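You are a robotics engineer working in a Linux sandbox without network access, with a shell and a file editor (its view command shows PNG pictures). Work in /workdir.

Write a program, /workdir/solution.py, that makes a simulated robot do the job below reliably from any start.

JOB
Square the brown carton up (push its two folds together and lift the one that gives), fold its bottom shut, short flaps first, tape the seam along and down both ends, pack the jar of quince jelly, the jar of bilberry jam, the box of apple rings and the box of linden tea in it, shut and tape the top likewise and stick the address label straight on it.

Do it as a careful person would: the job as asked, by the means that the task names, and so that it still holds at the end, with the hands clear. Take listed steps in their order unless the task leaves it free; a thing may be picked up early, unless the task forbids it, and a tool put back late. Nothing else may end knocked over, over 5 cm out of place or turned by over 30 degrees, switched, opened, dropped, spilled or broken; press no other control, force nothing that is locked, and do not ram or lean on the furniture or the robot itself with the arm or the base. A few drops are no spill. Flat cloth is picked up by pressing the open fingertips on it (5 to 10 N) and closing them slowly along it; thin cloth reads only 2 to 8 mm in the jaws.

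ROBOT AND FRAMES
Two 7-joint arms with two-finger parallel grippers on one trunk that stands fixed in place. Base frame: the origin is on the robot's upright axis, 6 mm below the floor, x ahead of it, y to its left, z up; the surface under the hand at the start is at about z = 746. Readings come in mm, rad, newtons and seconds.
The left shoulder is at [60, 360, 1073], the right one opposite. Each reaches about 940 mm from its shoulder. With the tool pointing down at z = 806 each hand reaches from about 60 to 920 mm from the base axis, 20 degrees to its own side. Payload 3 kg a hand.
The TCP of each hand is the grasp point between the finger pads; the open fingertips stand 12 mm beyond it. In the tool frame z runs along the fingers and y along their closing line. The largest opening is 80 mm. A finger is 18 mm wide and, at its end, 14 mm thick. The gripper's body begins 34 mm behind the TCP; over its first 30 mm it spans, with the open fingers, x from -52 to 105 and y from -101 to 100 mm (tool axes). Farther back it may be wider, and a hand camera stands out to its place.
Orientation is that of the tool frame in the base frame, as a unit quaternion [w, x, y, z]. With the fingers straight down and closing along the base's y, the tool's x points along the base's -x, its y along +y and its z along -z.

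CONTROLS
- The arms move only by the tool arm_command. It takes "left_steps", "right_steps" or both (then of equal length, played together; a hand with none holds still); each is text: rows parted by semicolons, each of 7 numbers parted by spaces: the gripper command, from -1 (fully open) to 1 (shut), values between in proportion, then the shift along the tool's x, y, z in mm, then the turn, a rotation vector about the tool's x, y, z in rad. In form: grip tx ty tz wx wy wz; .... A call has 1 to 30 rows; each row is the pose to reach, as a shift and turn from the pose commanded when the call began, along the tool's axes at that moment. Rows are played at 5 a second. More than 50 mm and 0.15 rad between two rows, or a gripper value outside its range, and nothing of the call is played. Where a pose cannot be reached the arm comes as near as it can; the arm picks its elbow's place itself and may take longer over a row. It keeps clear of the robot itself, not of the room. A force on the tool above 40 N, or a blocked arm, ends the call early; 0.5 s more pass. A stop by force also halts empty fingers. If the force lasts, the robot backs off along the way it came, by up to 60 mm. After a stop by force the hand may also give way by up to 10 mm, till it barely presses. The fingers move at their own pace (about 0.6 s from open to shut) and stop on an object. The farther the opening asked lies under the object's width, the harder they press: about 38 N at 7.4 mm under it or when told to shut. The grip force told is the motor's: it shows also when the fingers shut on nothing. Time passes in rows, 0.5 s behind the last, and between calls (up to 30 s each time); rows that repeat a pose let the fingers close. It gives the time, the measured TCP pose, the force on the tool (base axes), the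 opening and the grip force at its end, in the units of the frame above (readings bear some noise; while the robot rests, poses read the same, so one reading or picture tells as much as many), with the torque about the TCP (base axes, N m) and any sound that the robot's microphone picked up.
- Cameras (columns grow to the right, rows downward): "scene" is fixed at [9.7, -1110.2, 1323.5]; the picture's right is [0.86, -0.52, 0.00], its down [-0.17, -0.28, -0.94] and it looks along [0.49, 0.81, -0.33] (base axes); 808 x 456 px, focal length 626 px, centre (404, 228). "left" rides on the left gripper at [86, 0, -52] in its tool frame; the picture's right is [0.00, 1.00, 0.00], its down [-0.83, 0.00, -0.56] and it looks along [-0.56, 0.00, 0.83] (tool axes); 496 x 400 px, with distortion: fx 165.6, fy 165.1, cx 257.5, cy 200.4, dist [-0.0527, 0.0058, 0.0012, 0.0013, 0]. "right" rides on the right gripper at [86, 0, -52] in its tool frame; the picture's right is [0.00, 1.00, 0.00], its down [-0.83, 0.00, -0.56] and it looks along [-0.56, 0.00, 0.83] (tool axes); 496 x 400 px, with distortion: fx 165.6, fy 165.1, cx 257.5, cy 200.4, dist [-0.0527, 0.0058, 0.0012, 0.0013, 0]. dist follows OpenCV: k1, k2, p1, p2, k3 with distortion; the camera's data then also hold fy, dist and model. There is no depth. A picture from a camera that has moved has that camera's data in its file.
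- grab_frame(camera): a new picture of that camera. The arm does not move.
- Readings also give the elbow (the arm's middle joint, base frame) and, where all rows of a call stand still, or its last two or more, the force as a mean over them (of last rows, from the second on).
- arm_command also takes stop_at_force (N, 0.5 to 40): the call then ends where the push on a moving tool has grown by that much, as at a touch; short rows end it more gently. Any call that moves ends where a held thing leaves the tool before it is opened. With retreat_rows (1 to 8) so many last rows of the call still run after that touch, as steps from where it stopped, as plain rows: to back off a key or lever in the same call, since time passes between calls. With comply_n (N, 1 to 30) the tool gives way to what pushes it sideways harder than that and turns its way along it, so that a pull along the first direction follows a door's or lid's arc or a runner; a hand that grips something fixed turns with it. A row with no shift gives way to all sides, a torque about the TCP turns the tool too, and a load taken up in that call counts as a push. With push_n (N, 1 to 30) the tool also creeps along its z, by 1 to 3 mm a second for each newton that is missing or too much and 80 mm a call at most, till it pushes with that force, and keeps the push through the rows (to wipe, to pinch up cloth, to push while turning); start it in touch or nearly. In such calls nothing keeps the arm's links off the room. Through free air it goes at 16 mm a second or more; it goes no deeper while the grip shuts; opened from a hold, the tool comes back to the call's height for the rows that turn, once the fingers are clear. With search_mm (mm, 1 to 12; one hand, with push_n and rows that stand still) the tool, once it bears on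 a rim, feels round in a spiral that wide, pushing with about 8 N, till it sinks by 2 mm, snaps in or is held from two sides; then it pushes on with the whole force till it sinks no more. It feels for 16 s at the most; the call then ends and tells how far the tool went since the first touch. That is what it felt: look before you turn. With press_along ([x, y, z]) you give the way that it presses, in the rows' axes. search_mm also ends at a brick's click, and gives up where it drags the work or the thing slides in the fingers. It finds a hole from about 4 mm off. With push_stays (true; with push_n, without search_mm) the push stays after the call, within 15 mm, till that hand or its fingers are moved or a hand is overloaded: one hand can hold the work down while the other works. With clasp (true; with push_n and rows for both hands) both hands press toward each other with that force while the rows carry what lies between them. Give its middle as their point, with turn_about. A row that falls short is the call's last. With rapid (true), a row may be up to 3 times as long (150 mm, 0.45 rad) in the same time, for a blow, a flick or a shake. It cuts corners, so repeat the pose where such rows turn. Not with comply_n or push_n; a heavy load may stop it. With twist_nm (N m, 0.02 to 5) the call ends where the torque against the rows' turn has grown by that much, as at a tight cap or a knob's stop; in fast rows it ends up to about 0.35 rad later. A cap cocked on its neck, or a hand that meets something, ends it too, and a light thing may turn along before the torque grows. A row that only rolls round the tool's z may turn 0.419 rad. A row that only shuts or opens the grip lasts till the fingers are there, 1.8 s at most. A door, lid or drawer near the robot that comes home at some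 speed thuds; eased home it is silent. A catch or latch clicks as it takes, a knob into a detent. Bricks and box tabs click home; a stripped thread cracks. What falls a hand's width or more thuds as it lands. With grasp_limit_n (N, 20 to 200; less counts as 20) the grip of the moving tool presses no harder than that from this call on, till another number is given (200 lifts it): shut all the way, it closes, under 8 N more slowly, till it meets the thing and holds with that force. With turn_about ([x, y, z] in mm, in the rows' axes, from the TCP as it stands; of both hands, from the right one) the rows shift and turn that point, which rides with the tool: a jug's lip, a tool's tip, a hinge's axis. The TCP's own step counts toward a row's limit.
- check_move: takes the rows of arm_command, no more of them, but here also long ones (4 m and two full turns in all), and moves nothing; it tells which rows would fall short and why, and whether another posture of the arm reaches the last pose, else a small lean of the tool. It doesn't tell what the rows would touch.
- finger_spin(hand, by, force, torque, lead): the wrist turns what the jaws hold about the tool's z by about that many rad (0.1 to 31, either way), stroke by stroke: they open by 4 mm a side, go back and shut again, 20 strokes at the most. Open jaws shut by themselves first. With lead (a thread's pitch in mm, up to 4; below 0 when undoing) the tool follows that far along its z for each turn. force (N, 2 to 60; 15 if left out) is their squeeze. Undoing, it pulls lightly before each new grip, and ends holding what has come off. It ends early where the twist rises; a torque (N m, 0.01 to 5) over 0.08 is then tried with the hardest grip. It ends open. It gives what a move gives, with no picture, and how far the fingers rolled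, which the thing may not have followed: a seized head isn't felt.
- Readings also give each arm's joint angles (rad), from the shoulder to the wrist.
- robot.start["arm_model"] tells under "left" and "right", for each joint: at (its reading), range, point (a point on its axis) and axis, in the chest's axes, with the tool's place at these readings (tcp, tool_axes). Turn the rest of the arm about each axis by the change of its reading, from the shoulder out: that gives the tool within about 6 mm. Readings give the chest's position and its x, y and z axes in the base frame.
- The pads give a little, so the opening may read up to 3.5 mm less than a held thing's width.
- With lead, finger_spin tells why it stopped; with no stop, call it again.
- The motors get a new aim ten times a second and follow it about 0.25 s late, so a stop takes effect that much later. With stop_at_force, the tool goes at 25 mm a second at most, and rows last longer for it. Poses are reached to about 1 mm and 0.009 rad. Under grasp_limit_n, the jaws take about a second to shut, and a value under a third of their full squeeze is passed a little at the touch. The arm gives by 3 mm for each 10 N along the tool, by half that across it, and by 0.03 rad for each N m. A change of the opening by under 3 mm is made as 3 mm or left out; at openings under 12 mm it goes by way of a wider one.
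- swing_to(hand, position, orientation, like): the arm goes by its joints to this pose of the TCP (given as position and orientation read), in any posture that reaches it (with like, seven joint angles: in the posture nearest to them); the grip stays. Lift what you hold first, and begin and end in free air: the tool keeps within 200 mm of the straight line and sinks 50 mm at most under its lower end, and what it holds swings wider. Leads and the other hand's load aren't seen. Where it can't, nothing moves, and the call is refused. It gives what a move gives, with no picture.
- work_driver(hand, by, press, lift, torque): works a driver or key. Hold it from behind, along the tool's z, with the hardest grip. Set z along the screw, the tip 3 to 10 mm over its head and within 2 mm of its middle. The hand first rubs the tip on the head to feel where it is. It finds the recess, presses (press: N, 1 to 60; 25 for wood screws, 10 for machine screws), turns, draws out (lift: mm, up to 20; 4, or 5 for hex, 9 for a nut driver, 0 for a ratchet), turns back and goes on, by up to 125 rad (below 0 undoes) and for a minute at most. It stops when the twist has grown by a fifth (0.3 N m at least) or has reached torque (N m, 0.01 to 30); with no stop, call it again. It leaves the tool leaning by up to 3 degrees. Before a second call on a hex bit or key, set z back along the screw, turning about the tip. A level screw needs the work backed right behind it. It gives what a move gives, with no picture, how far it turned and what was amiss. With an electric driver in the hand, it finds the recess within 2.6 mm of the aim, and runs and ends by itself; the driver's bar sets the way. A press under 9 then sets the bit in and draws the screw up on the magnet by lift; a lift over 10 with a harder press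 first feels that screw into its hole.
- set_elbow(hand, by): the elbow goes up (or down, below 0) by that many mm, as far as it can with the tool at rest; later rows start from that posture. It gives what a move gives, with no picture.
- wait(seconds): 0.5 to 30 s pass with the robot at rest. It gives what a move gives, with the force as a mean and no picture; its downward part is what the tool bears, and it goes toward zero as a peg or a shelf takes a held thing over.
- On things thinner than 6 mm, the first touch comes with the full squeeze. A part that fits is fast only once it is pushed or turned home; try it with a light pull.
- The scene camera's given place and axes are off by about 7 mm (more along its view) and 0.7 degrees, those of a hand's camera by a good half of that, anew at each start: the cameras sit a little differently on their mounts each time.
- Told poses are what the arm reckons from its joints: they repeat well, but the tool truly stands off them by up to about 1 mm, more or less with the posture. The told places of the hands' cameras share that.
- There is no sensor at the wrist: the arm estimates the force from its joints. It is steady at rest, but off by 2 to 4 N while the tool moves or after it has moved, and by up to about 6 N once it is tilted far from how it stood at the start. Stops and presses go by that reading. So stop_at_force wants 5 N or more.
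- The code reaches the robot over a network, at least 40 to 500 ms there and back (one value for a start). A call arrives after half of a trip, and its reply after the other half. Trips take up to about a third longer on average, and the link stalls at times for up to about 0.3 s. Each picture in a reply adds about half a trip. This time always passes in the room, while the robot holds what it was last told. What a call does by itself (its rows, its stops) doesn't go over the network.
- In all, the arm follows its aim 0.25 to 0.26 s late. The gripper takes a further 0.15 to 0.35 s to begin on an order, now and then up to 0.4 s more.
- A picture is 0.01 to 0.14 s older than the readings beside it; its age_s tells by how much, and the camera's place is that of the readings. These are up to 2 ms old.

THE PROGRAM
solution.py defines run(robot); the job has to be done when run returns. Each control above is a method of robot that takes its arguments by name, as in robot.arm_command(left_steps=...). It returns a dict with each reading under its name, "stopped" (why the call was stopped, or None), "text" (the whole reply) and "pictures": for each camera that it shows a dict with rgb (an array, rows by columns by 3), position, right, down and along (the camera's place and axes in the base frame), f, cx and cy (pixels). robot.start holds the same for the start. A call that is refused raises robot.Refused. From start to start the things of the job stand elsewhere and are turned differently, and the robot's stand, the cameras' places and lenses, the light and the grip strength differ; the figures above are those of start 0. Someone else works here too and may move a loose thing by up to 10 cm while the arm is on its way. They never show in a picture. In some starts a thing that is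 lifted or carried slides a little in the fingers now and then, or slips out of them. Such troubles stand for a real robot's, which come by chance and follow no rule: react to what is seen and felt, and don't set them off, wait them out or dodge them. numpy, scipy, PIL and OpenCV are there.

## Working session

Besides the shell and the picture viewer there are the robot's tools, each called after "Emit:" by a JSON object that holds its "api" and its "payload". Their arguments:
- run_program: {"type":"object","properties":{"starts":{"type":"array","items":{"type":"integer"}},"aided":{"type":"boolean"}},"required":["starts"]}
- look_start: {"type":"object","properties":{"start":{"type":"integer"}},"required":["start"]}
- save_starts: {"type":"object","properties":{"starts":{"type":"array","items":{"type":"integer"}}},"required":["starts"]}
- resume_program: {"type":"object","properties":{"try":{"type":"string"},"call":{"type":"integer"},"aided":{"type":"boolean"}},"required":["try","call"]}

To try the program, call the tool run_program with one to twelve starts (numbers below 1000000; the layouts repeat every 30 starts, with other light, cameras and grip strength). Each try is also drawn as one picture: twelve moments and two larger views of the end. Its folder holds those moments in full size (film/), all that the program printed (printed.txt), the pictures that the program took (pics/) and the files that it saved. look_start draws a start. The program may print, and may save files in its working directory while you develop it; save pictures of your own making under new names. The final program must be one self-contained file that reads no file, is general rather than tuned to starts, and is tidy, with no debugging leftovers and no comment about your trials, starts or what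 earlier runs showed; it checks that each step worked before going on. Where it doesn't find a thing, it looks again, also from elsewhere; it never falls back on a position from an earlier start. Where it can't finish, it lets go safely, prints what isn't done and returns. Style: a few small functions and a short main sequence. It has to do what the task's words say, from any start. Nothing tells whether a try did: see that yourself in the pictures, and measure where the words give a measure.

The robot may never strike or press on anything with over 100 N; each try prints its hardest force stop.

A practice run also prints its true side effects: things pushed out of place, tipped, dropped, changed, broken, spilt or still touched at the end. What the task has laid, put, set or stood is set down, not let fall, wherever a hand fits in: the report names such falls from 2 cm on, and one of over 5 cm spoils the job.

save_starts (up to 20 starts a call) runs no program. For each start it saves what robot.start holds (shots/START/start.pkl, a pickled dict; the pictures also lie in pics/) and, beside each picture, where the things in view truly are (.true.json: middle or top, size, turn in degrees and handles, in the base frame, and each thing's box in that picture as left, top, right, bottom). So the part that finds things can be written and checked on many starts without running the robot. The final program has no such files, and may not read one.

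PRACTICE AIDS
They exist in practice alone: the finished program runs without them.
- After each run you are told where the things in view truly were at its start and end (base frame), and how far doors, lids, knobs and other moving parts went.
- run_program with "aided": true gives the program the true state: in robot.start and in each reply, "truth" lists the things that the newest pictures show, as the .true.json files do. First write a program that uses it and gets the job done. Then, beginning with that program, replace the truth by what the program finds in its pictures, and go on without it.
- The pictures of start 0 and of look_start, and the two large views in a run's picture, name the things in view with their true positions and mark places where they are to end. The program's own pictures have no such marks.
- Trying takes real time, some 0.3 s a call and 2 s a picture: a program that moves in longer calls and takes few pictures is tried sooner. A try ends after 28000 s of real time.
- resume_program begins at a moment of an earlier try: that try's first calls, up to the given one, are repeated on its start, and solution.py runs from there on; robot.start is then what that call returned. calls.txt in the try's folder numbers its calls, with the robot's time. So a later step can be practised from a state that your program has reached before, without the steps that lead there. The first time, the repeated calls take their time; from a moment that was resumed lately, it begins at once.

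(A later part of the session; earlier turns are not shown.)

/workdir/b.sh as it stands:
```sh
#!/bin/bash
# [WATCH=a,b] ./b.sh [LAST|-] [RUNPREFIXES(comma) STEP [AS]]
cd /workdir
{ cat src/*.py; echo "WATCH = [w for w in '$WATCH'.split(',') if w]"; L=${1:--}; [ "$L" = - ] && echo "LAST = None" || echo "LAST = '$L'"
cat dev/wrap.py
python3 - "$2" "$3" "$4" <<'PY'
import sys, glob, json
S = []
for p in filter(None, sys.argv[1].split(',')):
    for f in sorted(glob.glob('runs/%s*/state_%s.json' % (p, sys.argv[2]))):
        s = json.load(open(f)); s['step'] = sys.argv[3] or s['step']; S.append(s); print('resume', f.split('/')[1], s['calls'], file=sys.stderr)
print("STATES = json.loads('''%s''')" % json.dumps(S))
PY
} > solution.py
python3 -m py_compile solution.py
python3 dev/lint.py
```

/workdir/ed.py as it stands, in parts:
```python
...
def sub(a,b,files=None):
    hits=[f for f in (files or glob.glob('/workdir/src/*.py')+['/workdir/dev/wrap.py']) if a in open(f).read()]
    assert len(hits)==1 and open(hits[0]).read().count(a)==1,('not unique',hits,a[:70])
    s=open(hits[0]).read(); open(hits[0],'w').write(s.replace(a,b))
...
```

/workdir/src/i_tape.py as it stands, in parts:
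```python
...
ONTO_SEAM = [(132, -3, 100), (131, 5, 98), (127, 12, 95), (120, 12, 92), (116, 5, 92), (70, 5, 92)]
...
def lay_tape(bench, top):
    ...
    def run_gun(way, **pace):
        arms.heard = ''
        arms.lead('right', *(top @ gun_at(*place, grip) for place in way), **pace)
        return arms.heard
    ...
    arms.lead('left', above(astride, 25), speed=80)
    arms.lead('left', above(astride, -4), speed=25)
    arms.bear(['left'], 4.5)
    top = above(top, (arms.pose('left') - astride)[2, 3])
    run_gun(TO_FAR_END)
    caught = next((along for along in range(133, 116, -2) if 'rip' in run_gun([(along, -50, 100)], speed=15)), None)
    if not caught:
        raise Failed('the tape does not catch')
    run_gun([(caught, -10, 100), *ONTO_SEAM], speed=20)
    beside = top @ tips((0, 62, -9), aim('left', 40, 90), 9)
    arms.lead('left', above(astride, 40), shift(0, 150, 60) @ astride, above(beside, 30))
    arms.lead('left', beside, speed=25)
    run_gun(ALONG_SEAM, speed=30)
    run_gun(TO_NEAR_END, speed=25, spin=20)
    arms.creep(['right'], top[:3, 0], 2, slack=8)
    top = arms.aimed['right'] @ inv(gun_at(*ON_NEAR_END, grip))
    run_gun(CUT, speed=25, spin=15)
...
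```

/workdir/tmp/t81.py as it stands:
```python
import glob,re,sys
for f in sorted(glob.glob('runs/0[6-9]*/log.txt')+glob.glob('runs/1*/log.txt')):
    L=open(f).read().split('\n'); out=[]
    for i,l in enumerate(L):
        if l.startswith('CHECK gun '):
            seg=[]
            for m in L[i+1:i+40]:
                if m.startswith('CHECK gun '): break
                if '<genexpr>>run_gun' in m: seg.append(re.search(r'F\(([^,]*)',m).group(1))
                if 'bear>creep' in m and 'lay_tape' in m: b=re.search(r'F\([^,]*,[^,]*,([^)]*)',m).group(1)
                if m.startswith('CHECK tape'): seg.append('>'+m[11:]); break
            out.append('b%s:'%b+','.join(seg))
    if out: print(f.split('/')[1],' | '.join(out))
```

```bash
cd /workdir && sed -i "s/            seg=\[\]/            seg=[]; b='?'/" tmp/t81.py && python3 tmp/t81.py | tail -62
```

```text
075_start46 b9:9,>1.0 1.0 1.0 | b?:8,9 | b9:11,12 | b8:8,10
075_start49 b?:1,2,4,4,>1.0 0.0 1.0
075_start52 b?:5,7,>1.0 1.0 1.0
075_start57 b?:5,5,>1.0 1.0 1.0 | b?:4,6,7,>1.0 1.0 1.0
075_start59 b?:4,>1.0 1.0 1.0
082_start45 b?:7,>1.0 1.0 1.0 | b?:6,>1.0 1.0 1.0
082_start46 b?:9,10,>1.0 1.0 1.0 | b?:9,10,>1.0 1.0 1.0
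082_start49 b?:-1,1,3,3,>1.0 1.0 1.0 | b?:3,3,5,6,6,>1.0 1.0 1.0
082_start52 b?:6,>1.0 1.0 1.0 | b11:2,4,5,>1.0 1.0 1.0
082_start57 b?:6,7,>1.0 1.0 1.0 | b?:2,>1.0 1.0 1.0
082_start59 b?:2,>1.0 1.0 1.0 | b?:0,2,4,>1.0 1.0 1.0
082_start60 b?:3,>1.0 1.0 1.0 | b11:2,>1.0 1.0 1.0
082_start63 b?:1,2,4,>1.0 1.0 1.0
082_start64 b?:6,7,7,>1.0 1.0 1.0 | b13:2,4,5,>1.0 1.0 1.0
082_start71 b?:7,8,>1.0 1.0 1.0 | b11:6,8,>1.0 1.0 1.0
086_start46 b?:5,6,8,>1.0 1.0 1.0 | b?:8,>1.0 1.0 1.0
086_start57 b?:6,>1.0 1.0 1.0 | b?:2,4,7,>1.0 1.0 1.0
086_start59 b?:3,>1.0 1.0 1.0
086_start63 b?:1,2,4,6,>1.0 1.0 1.0 | b?:1,3,5,>1.0 1.0 1.0
086_start74 b?:5,6,>1.0 1.0 1.0 | b13:4,5,>1.0 1.0 1.0
086_start77 b?:2,3,5,>1.0 1.0 1.0 | b12:1,3,3,>1.0 1.0 1.0
086_start78 b?:0,3,5,5,>1.0 1.0 1.0 | b11:1,4,3,4,4,>0.98 1.0 1.0
086_start80 b?:-0,1,3,>1.0 1.0 1.0 | b10:-2,>1.0 1.0 1.0
086_start81 b?:-2,1,3,>1.0 1.0 1.0 | b12:-1,-0,2,>1.0 1.0 1.0
086_start83 b10:1,3,5,>1.0 1.0 1.0 | b?:3,4,>1.0 1.0 1.0
086_start85 b?:2,3,2,>1.0 1.0 1.0 | b11:-1,1,2,2,>1.0 1.0 1.0
086_start86 b?:4,3,6,>1.0 1.0 1.0
090_start86 b?:1,6,6,>1.0 1.0 1.0
091_start57 b?:5,6,6,>1.0 1.0 1.0 | b?:2,4,5,4,>1.0 1.0 1.0
091_start59 b?:3,3,>1.0 1.0 1.0 | b?:
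091_start74 b?:5,5,>1.0 1.0 1.0 | b?:4,5,6,>1.0 1.0 1.0
091_start77 b?:-1,-0,3,3,3,>1.0 1.0 1.0 | b?:1,2,3,4,3,>1.0 1.0 1.0
091_start86 b?:4,5,6,>1.0 1.0 1.0 | b?:2,4,6,6,>1.0 1.0 1.0
091_start87 b?:3,>1.0 1.0 1.0 | b12:2,>1.0 1.0 1.0
091_start88 b?:3,6,7,8,>1.0 1.0 1.0 | b11:2,5,6,8,>1.0 1.0 1.0
091_start89 b?:2,>1.0 1.0 1.0 | b9:-0,2,3,5,>1.0 1.0 1.0
091_start90 b?:5,>1.0 1.0 1.0 | b?:3,>1.0 1.0 1.0
091_start91 b?:1,3,>1.0 1.0 1.0 | b9:-1,0,3,>1.0 1.0 1.0
091_start92 b?:-1,2,2,4,>1.0 1.0 1.0 | b?:-0,1,2,>1.0 1.0 1.0
091_start93 b?:-0,3,4,4,>1.0 1.0 1.0 | b?:1,3,3,>1.0 1.0 1.0
094_start100 b?:7,>1.0 1.0 1.0 | b?:1,4,5,>1.0 1.0 1.0
094_start101 b?:2,>1.0 1.0 1.0 | b10:2,4,4,>1.0 1.0 1.0
094_start57 b?:5,6,>1.0 1.0 1.0 | b?:3,4,5,5,>1.0 1.0 1.0
094_start74 b?:6,6,>1.0 1.0 1.0 | b11:4,6,6,>1.0 1.0 1.0
094_start88 b?:3,6,7,>1.0 1.0 1.0 | b?:3,5,6,>1.0 1.0 1.0
094_start89 b?:4,>1.0 1.0 1.0 | b?:-0,2,4,>1.0 1.0 1.0
094_start94 b?:4,5,>1.0 1.0 1.0 | b12:5,6,7,>1.0 1.0 1.0
094_start95 b?:6,>1.0 1.0 0.95 | b10:5,6,6,>1.0 1.0 0.95
094_start96 b?:6,7,7,>1.0 1.0 1.0 | b?:5,6,>1.0 1.0 1.0
094_start97 b?:2,>1.0 1.0 1.0 | b10:-0,2,>1.0 1.0 1.0
094_start98 b?:5,6,>1.0 1.0 1.0 | b?:4,6,7,>1.0 1.0 1.0
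094_start99 b?:1,3,>1.0 1.0 1.0 | b?:2,3,5
095_start99 b?:3,5,6
101_start105 b?: | b?: | b?:
101_start16 b?:
101_start2 b?: | b?:
101_start26 b?: | b?: | b?:
101_start3 b?:
102_start0 b?:4,>1.0 1.0 1.0 | b?:6,>1.0 1.0 1.0
102_start20 b13:5,7,8,>1.0 1.0 0.15 | b12:6,8,9,>1.0 1.0 0.0 | b14:6,7,9,>1.0 1.0 0.05
102_start23 b?:2,4,5,>1.0 1.0 1.0 | b12:3,5,>1.0 1.0 1.0
102_start26 b?:5,6,9,>1.0 1.0 1.0 | b8:4,5,7,9,>1.0 1.0 1.0
```

```bash
cd /workdir && python3 - <<'E'
from ed import *
sub("run_gun([(caught, -10, 100), *ONTO_SEAM], speed=20)","run_gun([(caught - 1, -50, 100), (caught - 2.5, -10, 100), *ONTO_SEAM], speed=20)")
E
./b.sh tape_bottom 102_start20 tape_bottom; cat src/e_bench.py src/z_main.py
```

```text
# ------------------------------------------------------------------ the table and what stands on it

# Places of the left hand's camera (x, y, z), with the hand's twist and pitch; the right hand mirrors them.
SURVEY = [(500, 190, 1150, 0, -9), (420, 200, 1150, 0, -48), (500, 450, 1150, 0, -19),
          (560, 420, 1150, 90, -24), (640, 330, 1150, 170, -19), (600, 230, 1150, 90, 0)]


class Bench:
    """What is known of the table and the things on it."""

    def __init__(self, robot):
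        self.arms = Arms(robot)
        self.mounts = dict.fromkeys(SIDE, np.eye(4))
        self.shapes = {**SHAPES, 'carton': FLAT}
        self.at, self.spots, self.hand_for = {}, {}, {'feeder': 'left', 'tape gun': 'right'}
        self.top, self.table, self.busy = self.arms.pose('left')[2, 3] - 330, None, None

    def look(self, hands=SIDE):
        return [View(hand, self.arms.robot.grab_frame(camera=hand)['pictures'][hand], self.arms.gap(hand),
                     self.mounts[hand]) for hand in hands]

    def look_around(self):
        views = []
        for x, y, z, twist, pitch in SURVEY:
            self.arms.move({hand: shift(x, side * y, z) @ aim(hand, 0, twist, pitch) @ shift(*-CAMERA[:3, 3])
                            for hand, side in SIDE.items()})
            views += self.look()
        return views

    def travel(self, goals, height=330):
        self.arms.travel(goals, self.top + height)

    def home(self, hands=SIDE, out=290):
        """Take the hands up and aside, into an easy posture."""
        height = max(330, size_of(self, 'carton')[2] + 170)
        goals = {hand: shift(470, SIDE[hand] * out, self.top + height) @ DOWN for hand in hands}
        if 'left forearm leant' in self.arms.reply['text']:
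            self.arms.call('set_elbow', hand='left', by=300)
        with suppress(Unreachable):
            self.travel(goals, height)
        for hand in hands:
            self.arms.swing(hand, goals[hand])

    def inset(self, points):
        """How far points lie inside the table's edge."""
        return -self.table.distance(points * (1, 1, 0))

    def room(self, points, names):
        """The distance of each point from the nearest of the named things."""
        return np.min([part.distance(apply(inv(self.at[name]), points))
                       for name in names for part in self.shapes[name]], 0, initial=1e3)

    def search(self, name, form, views, free_height=False):
        """Find a thing round where it was last, or anywhere on the table. Gives its pose and how well it fits."""
        def vacant(points):
            return (self.inset(points) > -30) & (self.room(points + Z * 30, set(self.at) - {name}) > 12)
        last = self.at.get(name, shift(650))
        reach = (360, 360) if name in self.at else (520, 820)
        candidates = scan(LEAFLET_FOOT if name == 'leaflet' else form, views, (*last[:2, 3], self.top), reach, vacant)
        if name not in ('tape gun', 'feeder', *JARS):
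            candidates = [(pose @ turn(Z, 180 * (pose[:3, 0] @ last[:3, 0] < 0)), score) for pose, score in candidates]
        return best_fit(form, views, candidates, free_height)

    def forms(self, name):
        """The shapes that a thing may have now."""
        return next((forms for forms in FORMS if self.shapes[name] in forms), [self.shapes[name]])

    def in_place(self, name, views, within=15):
        """Whether the views show a thing near where it was; if so, its pose and form are brought up to date."""
        def best_form(start):
            return max(((*fit(form, views, start), form) for form in self.forms(name)), key=lambda found: found[1])
        pose, quality, form = best_form(self.at[name])
        if quality < .7:
            elsewhere = best_form(self.search(name, self.shapes[name], views)[0])
            if elsewhere[1] > quality + .1 * (quality > .38):
                pose, quality, form = elsewhere
        off = apart(pose, self.at[name], 0)
        if quality < (.38 if off > 6 else .28) - .05 * (name == 'tape gun') or off > within:
            return False
        self.at[name], self.shapes[name] = pose, form
        return True

    def unmoved(self, name, hands=SIDE):
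        """A quick check that tolerates a poor view and changes nothing."""
        pose, quality = fit(self.shapes[name], self.look(hands), self.at[name])
        return quality > .25 and apart(pose, self.at[name], 0) < 13

    def locate(self, name):
        """Find a thing with the hands out of the way."""
        self.home()
        if not self.in_place(name, self.look([self.hand_for[name]] if name in self.hand_for else SIDE), within=60):
            self.find_lost(name)
        return self.at[name]

    def expect(self, form, pose):
        """See that the carton has taken a new form; if not, it counts as having the old one still."""
        old, self.shapes['carton'], self.at['carton'] = self.shapes['carton'], form, pose
        try:
            self.locate('carton')
        except Failed:
            self.shapes['carton'] = old
            raise

    def find_lost(self, name):
        """Look from many places for a thing that has been moved or has fallen, whichever side it lies on."""
        def likelihood(found):
            _, quality, form = found
            return quality + .13 * (form is SHAPES[name]) - .13 * (form in JAR_ON_LID)
        self.home()
        views = [view for view in self.look() + self.look_around() if view.hand == self.hand_for.get(name, view.hand)]
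        self.home()
        if name in TUMBLED:
            forms = SHAPES[name], *TUMBLED[name]
            pose, quality, form = max(((*self.search(name, form, views), form) for form in forms), key=likelihood)
            if quality > .27:
                self.at[name], self.shapes[name] = pose, form
                if name in JARS:
                    self.hand_for[name] = min(SIDE, key=lambda hand: reach_to(hand, pose[:3, 3]))
                return
        if not self.in_place(name, views, within=350):
            raise Failed(f'the {name} is not to be seen')

    def overturned(self, name):
        return name not in BOXES and self.shapes[name] is not SHAPES[name]

    def approach(self, name, hover, height=330):
        """Bring hands to hover(), a dict of poses, and follow the thing if it has been moved meanwhile."""
        for _ in range(3):
            self.travel(hover(), height)
            if self.in_place(name, self.look(hover())):
                return self.at[name]
            self.find_lost(name)
        raise Failed(f'the {name} is not where it seems to be')


def find_table(bench, views):
    """The table's rough height is where the views agree on its colour."""
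    plane = grid(range(100, 1300, 8), range(-900, 900, 8), (0,)).reshape(150, -1, 3)
    shares = {z: share(views, ('table',), plane + Z * z) for z in range(690, 800, 6)}
    bench.top = min(shares, key=lambda z: np.sum(shares[z] * (1 - shares[z])))
    patches = cv2.connectedComponents(np.uint8(shares[bench.top] > .7))[1]
    large = (np.bincount(patches.ravel()) > 800)[patches] & (patches > 0)
    corners = cv2.boxPoints(cv2.minAreaRect(plane[large][:, :2].astype(np.float32)))
    bench.table = Part((), np.array([(x, y, z) for x, y in corners for z in (-1e3, 1e3)]))


def slots_on_left(flat, views):
    """Whether the dark slots between the flaps lie left of the flat carton's middle."""
    def brightness(side):
        lines = grid([*range(-120, -60, 5), *range(65, 125, 5)], side * np.arange(22, 46), (12,)).reshape(24, 24, 3)
        pixels = [view.project(apply(flat, lines)) for view in views]
        across = sum(sample(view.smooth[..., 0], spots).mean(0) for view, spots in zip(views, pixels)
                     if sample(view.free, spots).min() > .99)
        return np.min(across) / (np.max(across) + 1)
    return brightness(1) < brightness(-1)


def survey(bench):
    """Calibrate the hands' cameras, and find the table and everything on it."""
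    bench.mounts, bench.at = dict.fromkeys(SIDE, np.eye(4)), {}
    views = bench.look() + bench.look_around()
    bench.mounts = calibrate(views)
    for view in views:
        view.pose = view.pose @ bench.mounts[view.hand]
    find_table(bench, views)
    for name, form in bench.shapes.items():
        bench.at[name], _ = bench.search(name, form, views, free_height=True)
    bench.top = np.median([bench.at[name][2, 3] for name in (*GOODS, 'feeder', 'tape gun')]) - .5
    for name, pose in bench.at.items():
        bench.at[name], quality = fit(bench.shapes[name], views, above(pose, bench.top - pose[2, 3]))
        if quality < .35:
            raise Failed(f'the {name} is not to be seen')
    if not slots_on_left(bench.at['carton'], views):
        bench.at['carton'] = bench.at['carton'] @ turn(Z, 180)
    for pair in (BOXES, JARS):
        bench.hand_for.update(zip(sorted(pair, key=lambda name: -bench.at[name][1, 3]), SIDE))


# ------------------------------------------------------------------ the job

STEPS = [survey, make_room, square_up, stand_up, fold_bottom, tape_bottom, turn_over, pack, fold_top, tape_top,
         stick_label, press_label]


def clear_hands(bench):
    """Let go of everything; what a hand carries is first lowered till it stands."""
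    arms = bench.arms
    for hand in SIDE:
        with suppress(Failed):
            if arms.gap(hand) > 15 and arms.reply[hand + '_finger_force'] > 8:
                arms.feel(hand, above(arms.aimed[hand], bench.top + 20 - arms.aimed[hand][2, 3]))
        with suppress(Failed):
            arms.let_go([hand])
    with suppress(Failed):
        bench.home()


def attempt(bench, act):
    """Do a step, and try again with the hands cleared if it fails. Tells whether it is done."""
    for _ in range(3):
        try:
            act(bench)
            return True
        except Failed as failure:
            print(f'{act.__name__}: {failure}')
        clear_hands(bench)
    return False


def run(robot):
    bench = Bench(robot)
    for index, act in enumerate(STEPS):
        if not attempt(bench, act):
            print('Not done:', ', '.join(rest.__name__.replace('_', ' ') for rest in STEPS[index:]))
            return
    print('The carton is packed, taped and labelled.')resume 102_start20 331
```

Emit:
{"api": "resume_program", "payload": {"try": "102_start20", "call": 331, "aided": true}}

```text
start 20: the program ran to its end; ended at 862 s after 149 calls; force stops 1, the hardest at 40 N; side effects: none; picture: runs/103_start20/film.png
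truly, at the start (base frame, mm): brown carton middle [485.0, 90.0, 732.0], turned -89.0 degrees; jar of quince jelly middle [476.0, 443.0, 761.0], turned -51.0 degrees; brown carton inside top [441.0, 89.0, 819.0], turned -89.0 degrees; jar of bilberry jam middle [548.0, -238.0, 761.0], turned 100.0 degrees; box of apple rings middle [337.0, -258.0, 750.0], turned 111.0 degrees; box of linden tea middle [480.0, 304.0, 748.0], turned 47.0 degrees; address label middle [623.0, 318.0, 805.0], turned -82.0 degrees; brown carton back bottom flap middle [394.0, -82.0, 742.0], turned to 0.0 degrees (shut 90.0, open 0.0); brown carton back wall middle [488.0, -80.0, 742.0], turned to 178.0 degrees (shut 90.0, open 0.0); label feeder middle [648.0, 321.0, 768.0], turned -82.0 degrees; brown carton front bottom flap middle [391.0, 88.0, 732.0], turned to 0.0 degrees (shut 90.0, open 0.0); brown carton left bottom flap middle [395.0, 123.0, 739.0], turned to 0.0 degrees (shut 90.0, open 0.0); brown carton back top flap middle [582.0, -79.0, 742.0], turned to 0.0 degrees (shut 90.0, open 0.0); brown carton left wall middle [485.0, 125.0, 739.0], turned to 2.0 degrees (shut 90.0, open 0.0); brown carton front top flap middle [579.0, 91.0, 732.0], turned to 0.0 degrees (shut 90.0, open 0.0); brown carton left top flap middle [575.0, 126.0, 739.0], turned to 0.0 degrees (shut 90.0, open 0.0)
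truly, at the end (base frame, mm): brown carton middle [485.0, 36.0, 867.0], turned 15.0 degrees; jar of quince jelly middle [538.0, 462.0, 761.0], turned -109.0 degrees; brown carton inside top [463.0, 120.0, 911.0], turned 15.0 degrees; jar of bilberry jam middle [720.0, -280.0, 761.0], turned 130.0 degrees; box of apple rings middle [758.0, -501.0, 750.0], turned 115.0 degrees; box of linden tea middle [680.0, 481.0, 748.0], turned 19.0 degrees; address label middle [623.0, 318.0, 805.0], turned -82.0 degrees; brown carton back bottom flap middle [458.0, 164.0, 917.0], turned to 90.3 degrees (shut 90.0, open 0.0); brown carton back wall middle [447.0, 206.0, 867.0], turned to 92.3 degrees (shut 90.0, open 0.0); brown carton right bottom flap middle [542.0, 142.0, 914.0], turned to 90.0 degrees (shut 90.0, open 0.0); brown carton left bottom flap middle [390.0, 100.0, 914.0], turned to 90.0 degrees (shut 90.0, open 0.0); brown carton front bottom flap middle [474.0, 78.0, 917.0], turned to 90.3 degrees (shut 90.0, open 0.0); brown carton right wall middle [584.0, 151.0, 867.0], turned to 87.7 degrees (shut 90.0, open 0.0); brown carton left wall middle [348.0, 90.0, 867.0], turned to 87.7 degrees (shut 90.0, open 0.0); brown carton back top flap middle [447.0, 205.0, 773.0], turned to 0.6 degrees (shut 90.0, open 0.0); label feeder middle [648.0, 321.0, 768.0], turned -82.0 degrees
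truly, parts that move: brown carton back bottom flap turns from 90 (shut) to 0 (open) degrees: 0 at the start, -1.5 to 90.3 on the way, 90.3 at the end; brown carton back wall turns from 90 (shut) to 0 (open) degrees: 178 at the start, 88.2 to 178 on the way, 92.3 at the end; brown carton front bottom flap turns from 90 (shut) to 0 (open) degrees: 0 at the start, -2.3 to 90.3 on the way, 90.3 at the end; brown carton left bottom flap turns from 90 (shut) to 0 (open) degrees: 0 at the start, 0 to 90 on the way, 90 at the end; brown carton back top flap turns from 90 (shut) to 0 (open) degrees: 0 at the start, -0.1 to 1.3 on the way, 0.6 at the end; brown carton left wall turns from 90 (shut) to 0 (open) degrees: 2 at the start, 2 to 91.8 on the way, 87.7 at the end; brown carton front top flap turns from 90 (shut) to 0 (open) degrees: 0 at the start, -0.1 to 1.6 on the way, 0.5 at the end; brown carton left top flap turns from 90 (shut) to 0 (open) degrees: 0 at the start, 0 to 0 on the way, -0 at the end
```

```bash
cd /workdir && grep -n "run_gun\|CHECK" runs/103_start20/log.txt | cut -c1-170; cat src/b_shapes.py src/c_vision.py; cat tmp/t72.py
```

```text
26:CHECK gun 0.5 [ -1.3  -0.   30.3 141.2 -51.5  31.6] 23.8
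30:[374] 637s <lambda>>lay_tape>run_gun:1353 R(671,178,1033) e(0,-0,-0) F(2,-2,-5) g22 
31:[375] 639s lay_tape><genexpr>>run_gun:1353 R(655,174,1033) e(1,-1,-0) F(4,-1,-6) g22 
32:[376] 640s lay_tape><genexpr>>run_gun:1353 R(654,173,1033) e(1,-0,-1) F(7,0,-6) g22 
33:[377] 641s lay_tape><genexpr>>run_gun:1353 R(652,173,1033) e(1,0,-0) F(8,-1,-6) g22 ## heard: rip
34:[379] 651s <lambda>>lay_tape>run_gun:1353 R(572,152,1101) e(1,-1,6) F(4,1,6) g22 ## heard: snap, rip, rip, rip
37:[383] 670s <lambda>>lay_tape>run_gun:1353 R(264,74,1071) e(-0,-1,2) F(4,0,2) g22 E(132,474,1371) ## heard: rip, rip, rip, rip, rip
38:[385] 677s <lambda>>lay_tape>run_gun:1353 R(177,52,974) e(-0,-0,-0) F(2,-1,-4) g22 E(132,474,1371) 
41:[389] 690s <lambda>>lay_tape>run_gun:1353 R(267,75,1036) e(-0,0,0) F(3,0,-5) g22 E(132,474,1370) 
42:[390] 692s <lambda>>lay_tape>run_gun:1353 R(257,72,1131) e(-0,-0,0) F(2,-1,-6) g22 E(132,474,1370) ## heard: snap
44:[392] 696s <lambda>>lay_tape>run_gun:1353 R(471,127,1170) e(0,-0,-0) F(2,-0,-6) g22 
52:CHECK tape 1.0 1.0 0.0
71:CHECK gun 0.46875 [ -1.5  -0.   29.4 141.  -51.5  30.2] 23.6
76:[442] 782s <lambda>>lay_tape>run_gun:1353 R(670,180,1030) e(-0,-0,-1) F(2,-1,-4) g22 
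77:[443] 784s lay_tape><genexpr>>run_gun:1353 R(654,176,1031) e(1,-0,-0) F(7,1,-5) g22 
78:[444] 785s lay_tape><genexpr>>run_gun:1353 R(654,175,1032) e(2,-0,1) F(7,1,-5) g22 
79:[445] 786s lay_tape><genexpr>>run_gun:1353 R(652,174,1032) e(2,-1,1) F(8,1,-4) g22 ## heard: rip
80:[447] 796s <lambda>>lay_tape>run_gun:1353 R(571,153,1100) e(1,-0,7) F(5,0,11) g22 ## heard: rip
83:[451] 815s <lambda>>lay_tape>run_gun:1353 R(264,71,1069) e(-1,-0,2) F(4,0,4) g22 E(130,471,1372) ## heard: rip, rip, rip, rip
84:[452] 816s <lambda>>lay_tape>run_gun:1353 R(257,69,1066) e(0,0,0) F(1,-1,-1) g22 E(130,472,1372) ## heard: rip | stopped in row 4 (left hand): the force on the tool pa
99:CHECK tape 1.0 1.0 1.0
# ------------------------------------------------------------------ what things look like

# log(R/G), log(G/B) and log brightness, relative to the gripper's white shell
COLOURS = {'table': (-.21, -.15, -.45), 'card': (.23, .41, -.45), 'gold': (.18, .85, -.3), 'white': (0, .03, .1),
           'green': (-.2, .42, -.35), 'black': (-.05, -.04, -1.3), 'blue': (-.48, -.44, -.6), 'tape': (.42, .74, -.5),
           'glare': (.02, .47, .32)}
BROWN, GOLD = ('card', 'tape'), ('gold', 'glare')

HALF_LENGTH, HALF_WIDTH, WALL, FLAP, CARD = 120, 85, 101, 86.5, 4
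BOTTOM_RIM, TOP_RIM = FLAP + WALL, CARD + WALL  # heights of the upper hinges, with the bottom up or the top up


class Part:
    """A convex piece of a thing, in a frame that stands on the table."""

    def __init__(self, colours, corners):
        self.colours, self.corners = colours, corners
        self.faces = np.unique(ConvexHull(corners).equations.round(3), axis=0)

    def distance(self, points):
        return (points @ self.faces[:, :3].T + self.faces[:, 3]).max(-1)


def block(colours, depth, width, low, high):
    return Part(colours, grid((-depth / 2, depth / 2), (-width / 2, width / 2), (low, high)))


def posed(parts, pose):
    return [Part(part.colours, apply(pose, part.corners)) for part in parts]


def jar(lid, filling=()):
    return [Part((), disc(0, 0, 26, 0, 48)), Part(filling, disc(0, 0, 23, 4, 42)), Part(lid, disc(0, 0, 22, 52, 62))]


def box(colours, depth, width, height):
    return [block(colours, depth, width, 0, height), block(('white',), .76 * depth, .66 * width, height - 1, height)]


def skewed(part, across, angle):
    """The carton's shape where it stands out of square by an angle."""
    lever = (part.corners - part.corners.mean(0)) @ across
    return [Part(part.colours, part.corners - np.outer(lever, Y) * sin(angle))]


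HANDLE = Part(('blue',), grid((-153, -20), (-27.5, -5.5), (14, 44)))
ROLL, HUB = Part(BROWN, disc(38, 9.5, 53, 5, 53)), Part(('blue',), disc(38, 9.5, 37, 53, 55))
NOSE = Part(('black', *BROWN), disc(142.5, -51.5, 11, 4, 54))
SIDE_PLATE = Part(('white',), np.array([(x, y, z) for x, y in ((-39, -31), (-39, 21), (63, 22), (143, -45), (137, -56))
                                        for z in (0, 3)]))
SHAPES = {
    'feeder': [block((), 114, 76, 0, 75), Part(('black',), grid((-33, 85), (-60, 60), (0, 72))),
               block(('white',), 114, 76, 74, 75)],
    'tape gun': [HANDLE, ROLL, HUB, NOSE],
    'leaflet': [Part(('white',), np.vstack([grid((0, 3), (-210, 210), (0,)), grid((182,), (-210, 210), (265,))]))],
    'apple rings': box(('green',), 85, 52, 40),
    'linden tea': box((*GOLD, 'card'), 75, 48, 36),
    'quince jelly': jar(GOLD),
    'bilberry jam': jar(('white',)),
}
FLAT = [Part(BROWN, np.vstack([grid((-134, 134), (202,), (0, 8)), grid((-137, 137), (33, -205.5), (0, 13))]))]
TUBE = [skewed(block(BROWN, 274, 246, 0, 178), Z, angle) for angle in range(0, 16, 3)]
ON_FLAPS = [skewed(block(BROWN, 177, 244, 0, 273), X, angle) for angle in range(0, 16, 3)]
BOTTOM_UP = skewed(block(BROWN, 177, 246, 0, BOTTOM_RIM + 1), X, 2)
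OPEN = skewed(block(BROWN, 177, 246, 0, 189), X, -2)
TOP_UP = skewed(block(BROWN, 177, 246, 0, TOP_RIM + 1), X, -2)
LABEL = [block(('white',), 114, 76, -1, 0)]
GUN_IN_HAND = posed(SHAPES['tape gun'], turn(X, -90))
LEAFLET_FOOT = [Part(('white',), grid((0, 30), (-210, 210), (0, 1)))]
FORMS = [TUBE, ON_FLAPS]
BOXES, JARS = ('apple rings', 'linden tea'), ('quince jelly', 'bilberry jam')
GOODS, FIXED = BOXES + JARS, ('feeder', 'tape gun', 'leaflet')
ON_SIDE = shift(-31, 0, 26) @ turn(Y, 90)
UPSIDE_DOWN = shift(z=27) @ turn(Y, -4) @ turn(X, 180) @ shift(z=-29)
GUN_ON_EDGE = [posed([HANDLE, ROLL, NOSE], shift(z=height) @ turn(Y, pitch) @ turn(X, 90) @ shift(-38, -9.5, -29))
               for height, pitch in ((60, -7), (53, -160))]
JELLY, JAM = ('white', *BROWN), ('white', 'black')
JAR_ON_LID = [posed(jar((), filling), shift(z=62) @ turn(Y, 180)) for filling in (JELLY, JAM)]
TUMBLED = {
    'apple rings': [[block(('green', 'white'), a, b, 0, c)] for a, b, c in ((85, 52, 40), (85, 40, 52), (52, 40, 85))],
    'linden tea': [[block((*GOLD, 'white'), a, b, 0, c)] for a, b, c in ((75, 48, 36), (75, 36, 48), (48, 36, 75))],
    'quince jelly': [posed(jar(GOLD, JELLY), ON_SIDE), JAR_ON_LID[0]],
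    'bilberry jam': [posed(jar(('white',), JAM), ON_SIDE), JAR_ON_LID[1]],
    'tape gun': [posed([HANDLE, ROLL, NOSE, SIDE_PLATE], UPSIDE_DOWN), *GUN_ON_EDGE],
}


def hand_parts(gap):
    """The corners of the fingers, the body, the camera and the wrist, in the tool's frame."""
    fingers = [np.vstack([grid((-9, 9), (s * gap / 2, s * (gap / 2 + 14)), (12,)),
                          grid((-11, 11), (s * gap / 2, s * (gap / 2 + 26)), (-14, -34))]) for s in (1, -1)]
    return fingers + [grid((-32, 32), (-101, 101), (-34, -100)), grid((-52, -32), (-35, 35), (-40, -100)),
                      grid((66, 105), (-20, 20), (-34, -72)), grid((-50, 50), (-50, 50), (-100, -260)),
                      grid((-22, 22), (-90, 90), (-100, -134))]


# ------------------------------------------------------------------ pictures

CAMERA = shift(86, 0, -52) @ turn(Y, -34.17) @ turn(Z, 90)


class View:
    """A picture from a hand, with the true place of its camera."""

    def __init__(self, hand, picture, gap, mount):
        self.hand, self.rgb = hand, np.ascontiguousarray(picture['rgb'], np.uint8)
        self.pose = shift(*picture['position'])
        axes = np.column_stack([picture[axis] for axis in ('right', 'down', 'along')])
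        self.pose[:3, :3] = Rotation.from_matrix(axes).as_matrix()
        self.pose = self.pose @ mount
        self.lens = np.array([[picture['f'], 0, picture['cx']], [0, picture.get('fy', picture['f']), picture['cy']],
                              [0, 0, 1]])
        self.dist = np.array(picture.get('dist', np.zeros(5)), float)
        own = np.zeros(self.rgb.shape[:2], np.uint8)
        shell = int(self.pixels(apply(inv(CAMERA), (26, 0, -34)))[1])
        own[shell:] = 1
        for finger in hand_parts(gap)[:2]:
            cv2.fillConvexPoly(own, cv2.convexHull(self.pixels(apply(inv(CAMERA), finger)).astype(np.int32)), 1)
        self.free = 1 - cv2.dilate(own, np.ones((17, 17))).astype(np.float32)
        self.smooth = cv2.GaussianBlur(self.rgb.astype(np.float32), (0, 0), .6) + 2
        red, green, blue = np.log(self.smooth / np.median(self.smooth[-40:, 100:-100], (0, 1))).transpose(2, 0, 1)
        tint = np.dstack([red - green, green - blue, (red + green + blue) / 3])
        self.kind = np.argmin([norm((tint - c) * (1, .7, .15), axis=2) for c in COLOURS.values()], 0)

    def mask(self, colours):
        return np.isin(self.kind, [list(COLOURS).index(c) for c in colours]) * self.free

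    def pixels(self, local):
        """Where points given in the camera's frame show; far outside the picture if they don't."""
        k1, k2, p1, p2, k3 = self.dist
        x, y = (local[..., i] / np.maximum(local[..., 2], 1e-3) for i in (0, 1))
        r2 = x * x + y * y
        gain = 1 + r2 * (k1 + r2 * (k2 + r2 * k3))
        bent = np.stack([x * gain + 2 * p1 * x * y + p2 * (r2 + 2 * x * x),
                         y * gain + 2 * p2 * x * y + p1 * (r2 + 2 * y * y)], -1)
        return np.where(r2[..., None] < 6, bent * self.lens.diagonal()[:2] + self.lens[:2, 2], -99)

    def project(self, points):
        return self.pixels(apply(inv(self.pose), points))

    def features(self):
        """Unit rays to the picture's key points, and their descriptors."""
        grey = cv2.resize(cv2.cvtColor(self.rgb, cv2.COLOR_RGB2GRAY), None, fx=2, fy=2, interpolation=cv2.INTER_CUBIC)
        free = cv2.resize(self.free.astype(np.uint8), grey.shape[::-1])
        keys, words = cv2.SIFT_create(1500, 3, .012, 10, 1.6, True).detectAndCompute(grey, free)
        spots = (np.array([[key.pt] for key in keys]) - .5) / 2
        rays = cv2.undistortPointsIter(spots, self.lens, self.dist, None, None, (3, 50, 1e-9))[:, 0]
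        rays = np.column_stack([rays, np.ones(len(rays))])
        return rays / norm(rays, axis=1)[:, None], np.sqrt(words / words.sum(1)[:, None])


def sample(image, pixels):
    return cv2.remap(image, pixels.astype(np.float32), None, cv2.INTER_LINEAR)


def share(views, colours, points):
    """For a 2-D array of points, the share of the views in which each has one of the colours."""
    hits, seen = 0, 1e-6
    for view in views:
        pixels = view.project(points)
        sight = view.pose[:3, 3] - points
        weight = (300 / norm(sight, axis=-1)) ** 4
        hits = hits + weight * sample(view.mask(colours), pixels)
        seen = seen + weight * sample(view.free, pixels)
    return hits / seen


def matched_rays(views):
    """Pairs of rays to the same spot: both views' numbers and both rays."""
    features = [view.features() for view in views]
    for i, j in itertools.combinations(range(len(views)), 2):
        (rays_i, words_i), (rays_j, words_j) = features[i], features[j]
        other = inv(views[i].pose) @ views[j].pose
        if norm(other[:3, 3]) > 40:
            planes = np.cross(other[:3, 3], rays_i)
            planes /= norm(planes, axis=1)[:, None]
            alike = words_i @ words_j.T * (abs(planes @ other[:3, :3] @ rays_j.T) < .05)
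            second, best = np.partition(alike, -2)[:, -2:].T
            mate = alike.argmax(1)
            sure = (alike.argmax(0)[mate] == np.arange(len(mate))) & (best > .92) & (1 - best < .6 * (1 - second))
            yield from ((i, j, rays_i[k], rays_j[mate[k]]) for k in np.flatnonzero(sure))


def calibrate(views):
    """How each camera sits off its told place: the offsets that make matched rays meet."""
    first, second, rays_a, rays_b = map(np.array, zip(*matched_rays(views)))

    def mounts(offsets):
        return {hand: shift(*o[:3]) @ turn(o[3:], .1) for hand, o in zip(SIDE, offsets.reshape(2, 6))}

    def misses(offsets):
        mount = mounts(offsets)
        poses = np.array([view.pose @ mount[view.hand] for view in views])
        a = np.einsum('nij,nj->ni', poses[first, :3, :3], rays_a)
        b = np.einsum('nij,nj->ni', poses[second, :3, :3], rays_b)
        base = poses[second, :3, 3] - poses[first, :3, 3]
        scale = np.hypot(norm(np.cross(base, a), axis=1), norm(np.cross(base, b), axis=1))
        return np.append(600 * (np.cross(a, b) * base).sum(1) / scale, offsets / 4)

    found = np.zeros(12)
    for scale in (5, 1.5):
        found = least_squares(misses, found, loss='cauchy', f_scale=scale).x
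    return mounts(found)


def stencil(parts, index, yaw, cell):
    """A kernel that answers to a part seen from above: its colour inside, other colours around it."""
    size = int(max(norm(part.corners[:, :2], axis=1).max() for part in parts) / cell) + 6
    inside = np.zeros((2 * size + 1,) * 2, np.uint8)
    for k, part in enumerate(parts[index:]):
        corners = apply(turn(Z, yaw), part.corners)[:, 1::-1] / cell + size
        cv2.fillConvexPoly(inside, cv2.convexHull(corners.round().astype(np.int32)), int(k == 0))
    around = cv2.dilate(inside, np.ones((9, 9))) - cv2.dilate(inside, np.ones((3, 3)))
    return inside / inside.sum() - around / around.sum()


def scan(parts, views, centre, reach, allowed, cell=4):
    """The likeliest rough poses of a shape within reach of a point, each with its score (0 to 1)."""
    axes = [np.arange(c - r, c + r, cell) for c, r in zip(centre, reach)]
    floor = np.dstack([*np.meshgrid(*axes, indexing='ij'), np.full([len(axis) for axis in axes], centre[2])])

    def layer(part):
        _, across, up = part.corners.T
        heights = (up[across > across.max() - .1].max(),) if len(parts) > 1 else (0, min(up.max(), WALL))
        return np.float32(np.min([share(views, part.colours, floor + Z * height) for height in heights], 0))
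    layers = {k: layer(part) for k, part in enumerate(parts) if part.colours}
    yaws = range(-180, 180, 4)
    scores = np.dstack([np.mean([cv2.filter2D(layer, -1, stencil(parts, k, yaw, cell), borderType=cv2.BORDER_CONSTANT)
                                 for k, layer in layers.items()], 0) for yaw in yaws])
    best = np.where(allowed(floor), scores.max(2), -1)
    for _ in range(5):
        peak = np.unravel_index(best.argmax(), best.shape)
        yield level(*floor[peak], yaws[scores[peak].argmax()]), best[peak]
        best[norm(floor - floor[peak], axis=2) < 50] = -1


def outline(view, part, pose):
    """Points along a part's outline as the view sees it, their pixels and the outward normals there."""
    local = apply(inv(view.pose) @ pose, part.corners)
    hull = cv2.convexHull((local[:, :2] / np.maximum(local[:, 2:], 1)).astype(np.float32), returnPoints=False)
    ring = part.corners[hull[:, 0]]
    sides = np.roll(ring, -1, 0) - ring
    ends = np.cumsum(norm(sides, axis=1))
    way = np.arange(.5, 80) / 80 * ends[-1]
    side = np.searchsorted(ends, way)
    ahead = sides[side] / norm(sides[side], axis=1)[:, None]
    points = ring[side] + sides[side] - ahead * (ends[side] - way)[:, None]
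    pixels = view.project(apply(pose, points))
    normals = (view.project(apply(pose, points + ahead)) - pixels)[:, ::-1] * (1, -1)
    shown = (sample(view.free, pixels[None])[0] > .99) & (local[:, 2].min() > 1)
    return points[shown], pixels[shown], normals[shown] / norm(normals[shown], axis=1)[:, None]


def edges(view, part, pose, reach):
    """For each outline point: its pixels per unit of x, y, z and yaw, and how far out the part's edge really lies."""
    points, pixels, normals = outline(view, part, pose)
    if not len(points):
        return np.zeros((0, 5))
    offsets = np.arange(-reach - 2.5, reach + 2.6, .25)
    line = pixels[:, None] + offsets[:, None] * normals[:, None]
    rgb, within, free = (sample(image, line) for image in (view.smooth, view.mask(part.colours), view.free))
    strength = norm(rgb[:, 13:-7] - rgb[:, 7:-13], axis=2) * within[:, :-20] * (free - within)[:, 20:]
    strength *= 1 - .4 * (offsets[10:-10] / reach) ** 2
    miss = np.where(strength.max(1) > 5, offsets[10:-10][strength.argmax(1)], np.nan)
    rates = [((view.project(apply(pose @ level(*unit), points)) - pixels) * normals).sum(1) for unit in np.eye(4)]
    return np.column_stack([*rates, miss])


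def fit(parts, views, pose, free_height=False):
    """Lay a shape's outline on the edges in the views. Gives the pose and the share of the outline that fits."""
    held = np.diag([.02, .02, .02 if free_height else 1e6, .02])
    for reach in (12, 8, 5, 5):
        found = np.vstack([edges(view, part, pose, reach) for view in views for part in parts if part.colours])
        rates, miss = np.hsplit(found[np.isfinite(found[:, 4])], [4])
        change = np.zeros((4, 1))
        for slack in np.geomspace(reach / 2, .7, 12):
            weights = 1 / (1 + ((miss - rates @ change) / slack) ** 2) ** 2
            change = np.linalg.solve(rates.T @ (weights * rates) + held, rates.T @ (weights * miss))
        pose = pose @ level(*change[:, 0])
    return pose, np.sum(abs(miss - rates @ change) < 1.5) / max(len(found), 30)


def best_fit(parts, views, candidates, free_height=False):
    """Of the rough poses from a scan, the one that fits best, and how well."""
    fits = [(*fit(parts, views, pose, free_height), score) for pose, score in candidates]
    return max(fits, key=lambda found: found[1] + found[2] / 2)[:2]


from t5 import *
from multiprocessing import Pool
ON_LID = shift(z=62) @ turn(Y, 180)
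FILL={'quince jelly':('white',*BROWN),'bilberry jam':('white','black')}
def test(run):
  out=''
  L=open('/workdir/runs/%s/log.txt'%run).read()
  for m in re.finditer('CHECK fallen (quince jelly|bilberry jam)',L):
   try:
    name=m.group(1); i=m.start()
    l=[x for x in L[:i].split('\n') if re.match(r' *\[\d+\]',x)][-1]; n=int(re.search(r'\[(\d+)\]',l).group(1))
    st=re.findall(r'===== (\w+)',L[:i])[-1]
    b=bench_of(run,st); true=eval(L[i:].split('\n')[0].split('true')[1])[0]; t=eval(true)
    b.at[name]=level(t[0]+30,t[1]+30,b.top,0)
    if st=='pack':
        for k in BOXES: b.at.pop(k)
    fs=pics_at(run,n+1,n+34)[:14]
    out+='%s %s %s %s %d\n'%(run,st,name,true,len(fs))
    for hand in (b.hand_for[name],''):
        vs=views_of(b,[f for f in fs if hand in f])
        r=[b.search(name,form,vs) for form in [SHAPES[name],*TUMBLED[name][:1],posed(jar((),FILL[name]),ON_LID),posed(jar((),FILL[name][1:]),ON_LID),posed(jar(SHAPES[name][2].colours+('black',),FILL[name]),ON_LID)]]
        out+='     '+' '.join('%.2f%s'%(q,'*' if norm(p[:2,3]-t[:2])<30 else ' ') for p,q in r)
    out+='\n'
   except Exception as e: out+=run+repr(e)+'\n'
  return out
print(*Pool(8).map(test,'072_start58 074_start2 075_start52 075_start59 082_start59 082_start63 084_start49 084_start52 085_start69 091_start91 094_start101 094_start57 094_start96'.split()),sep='')
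```

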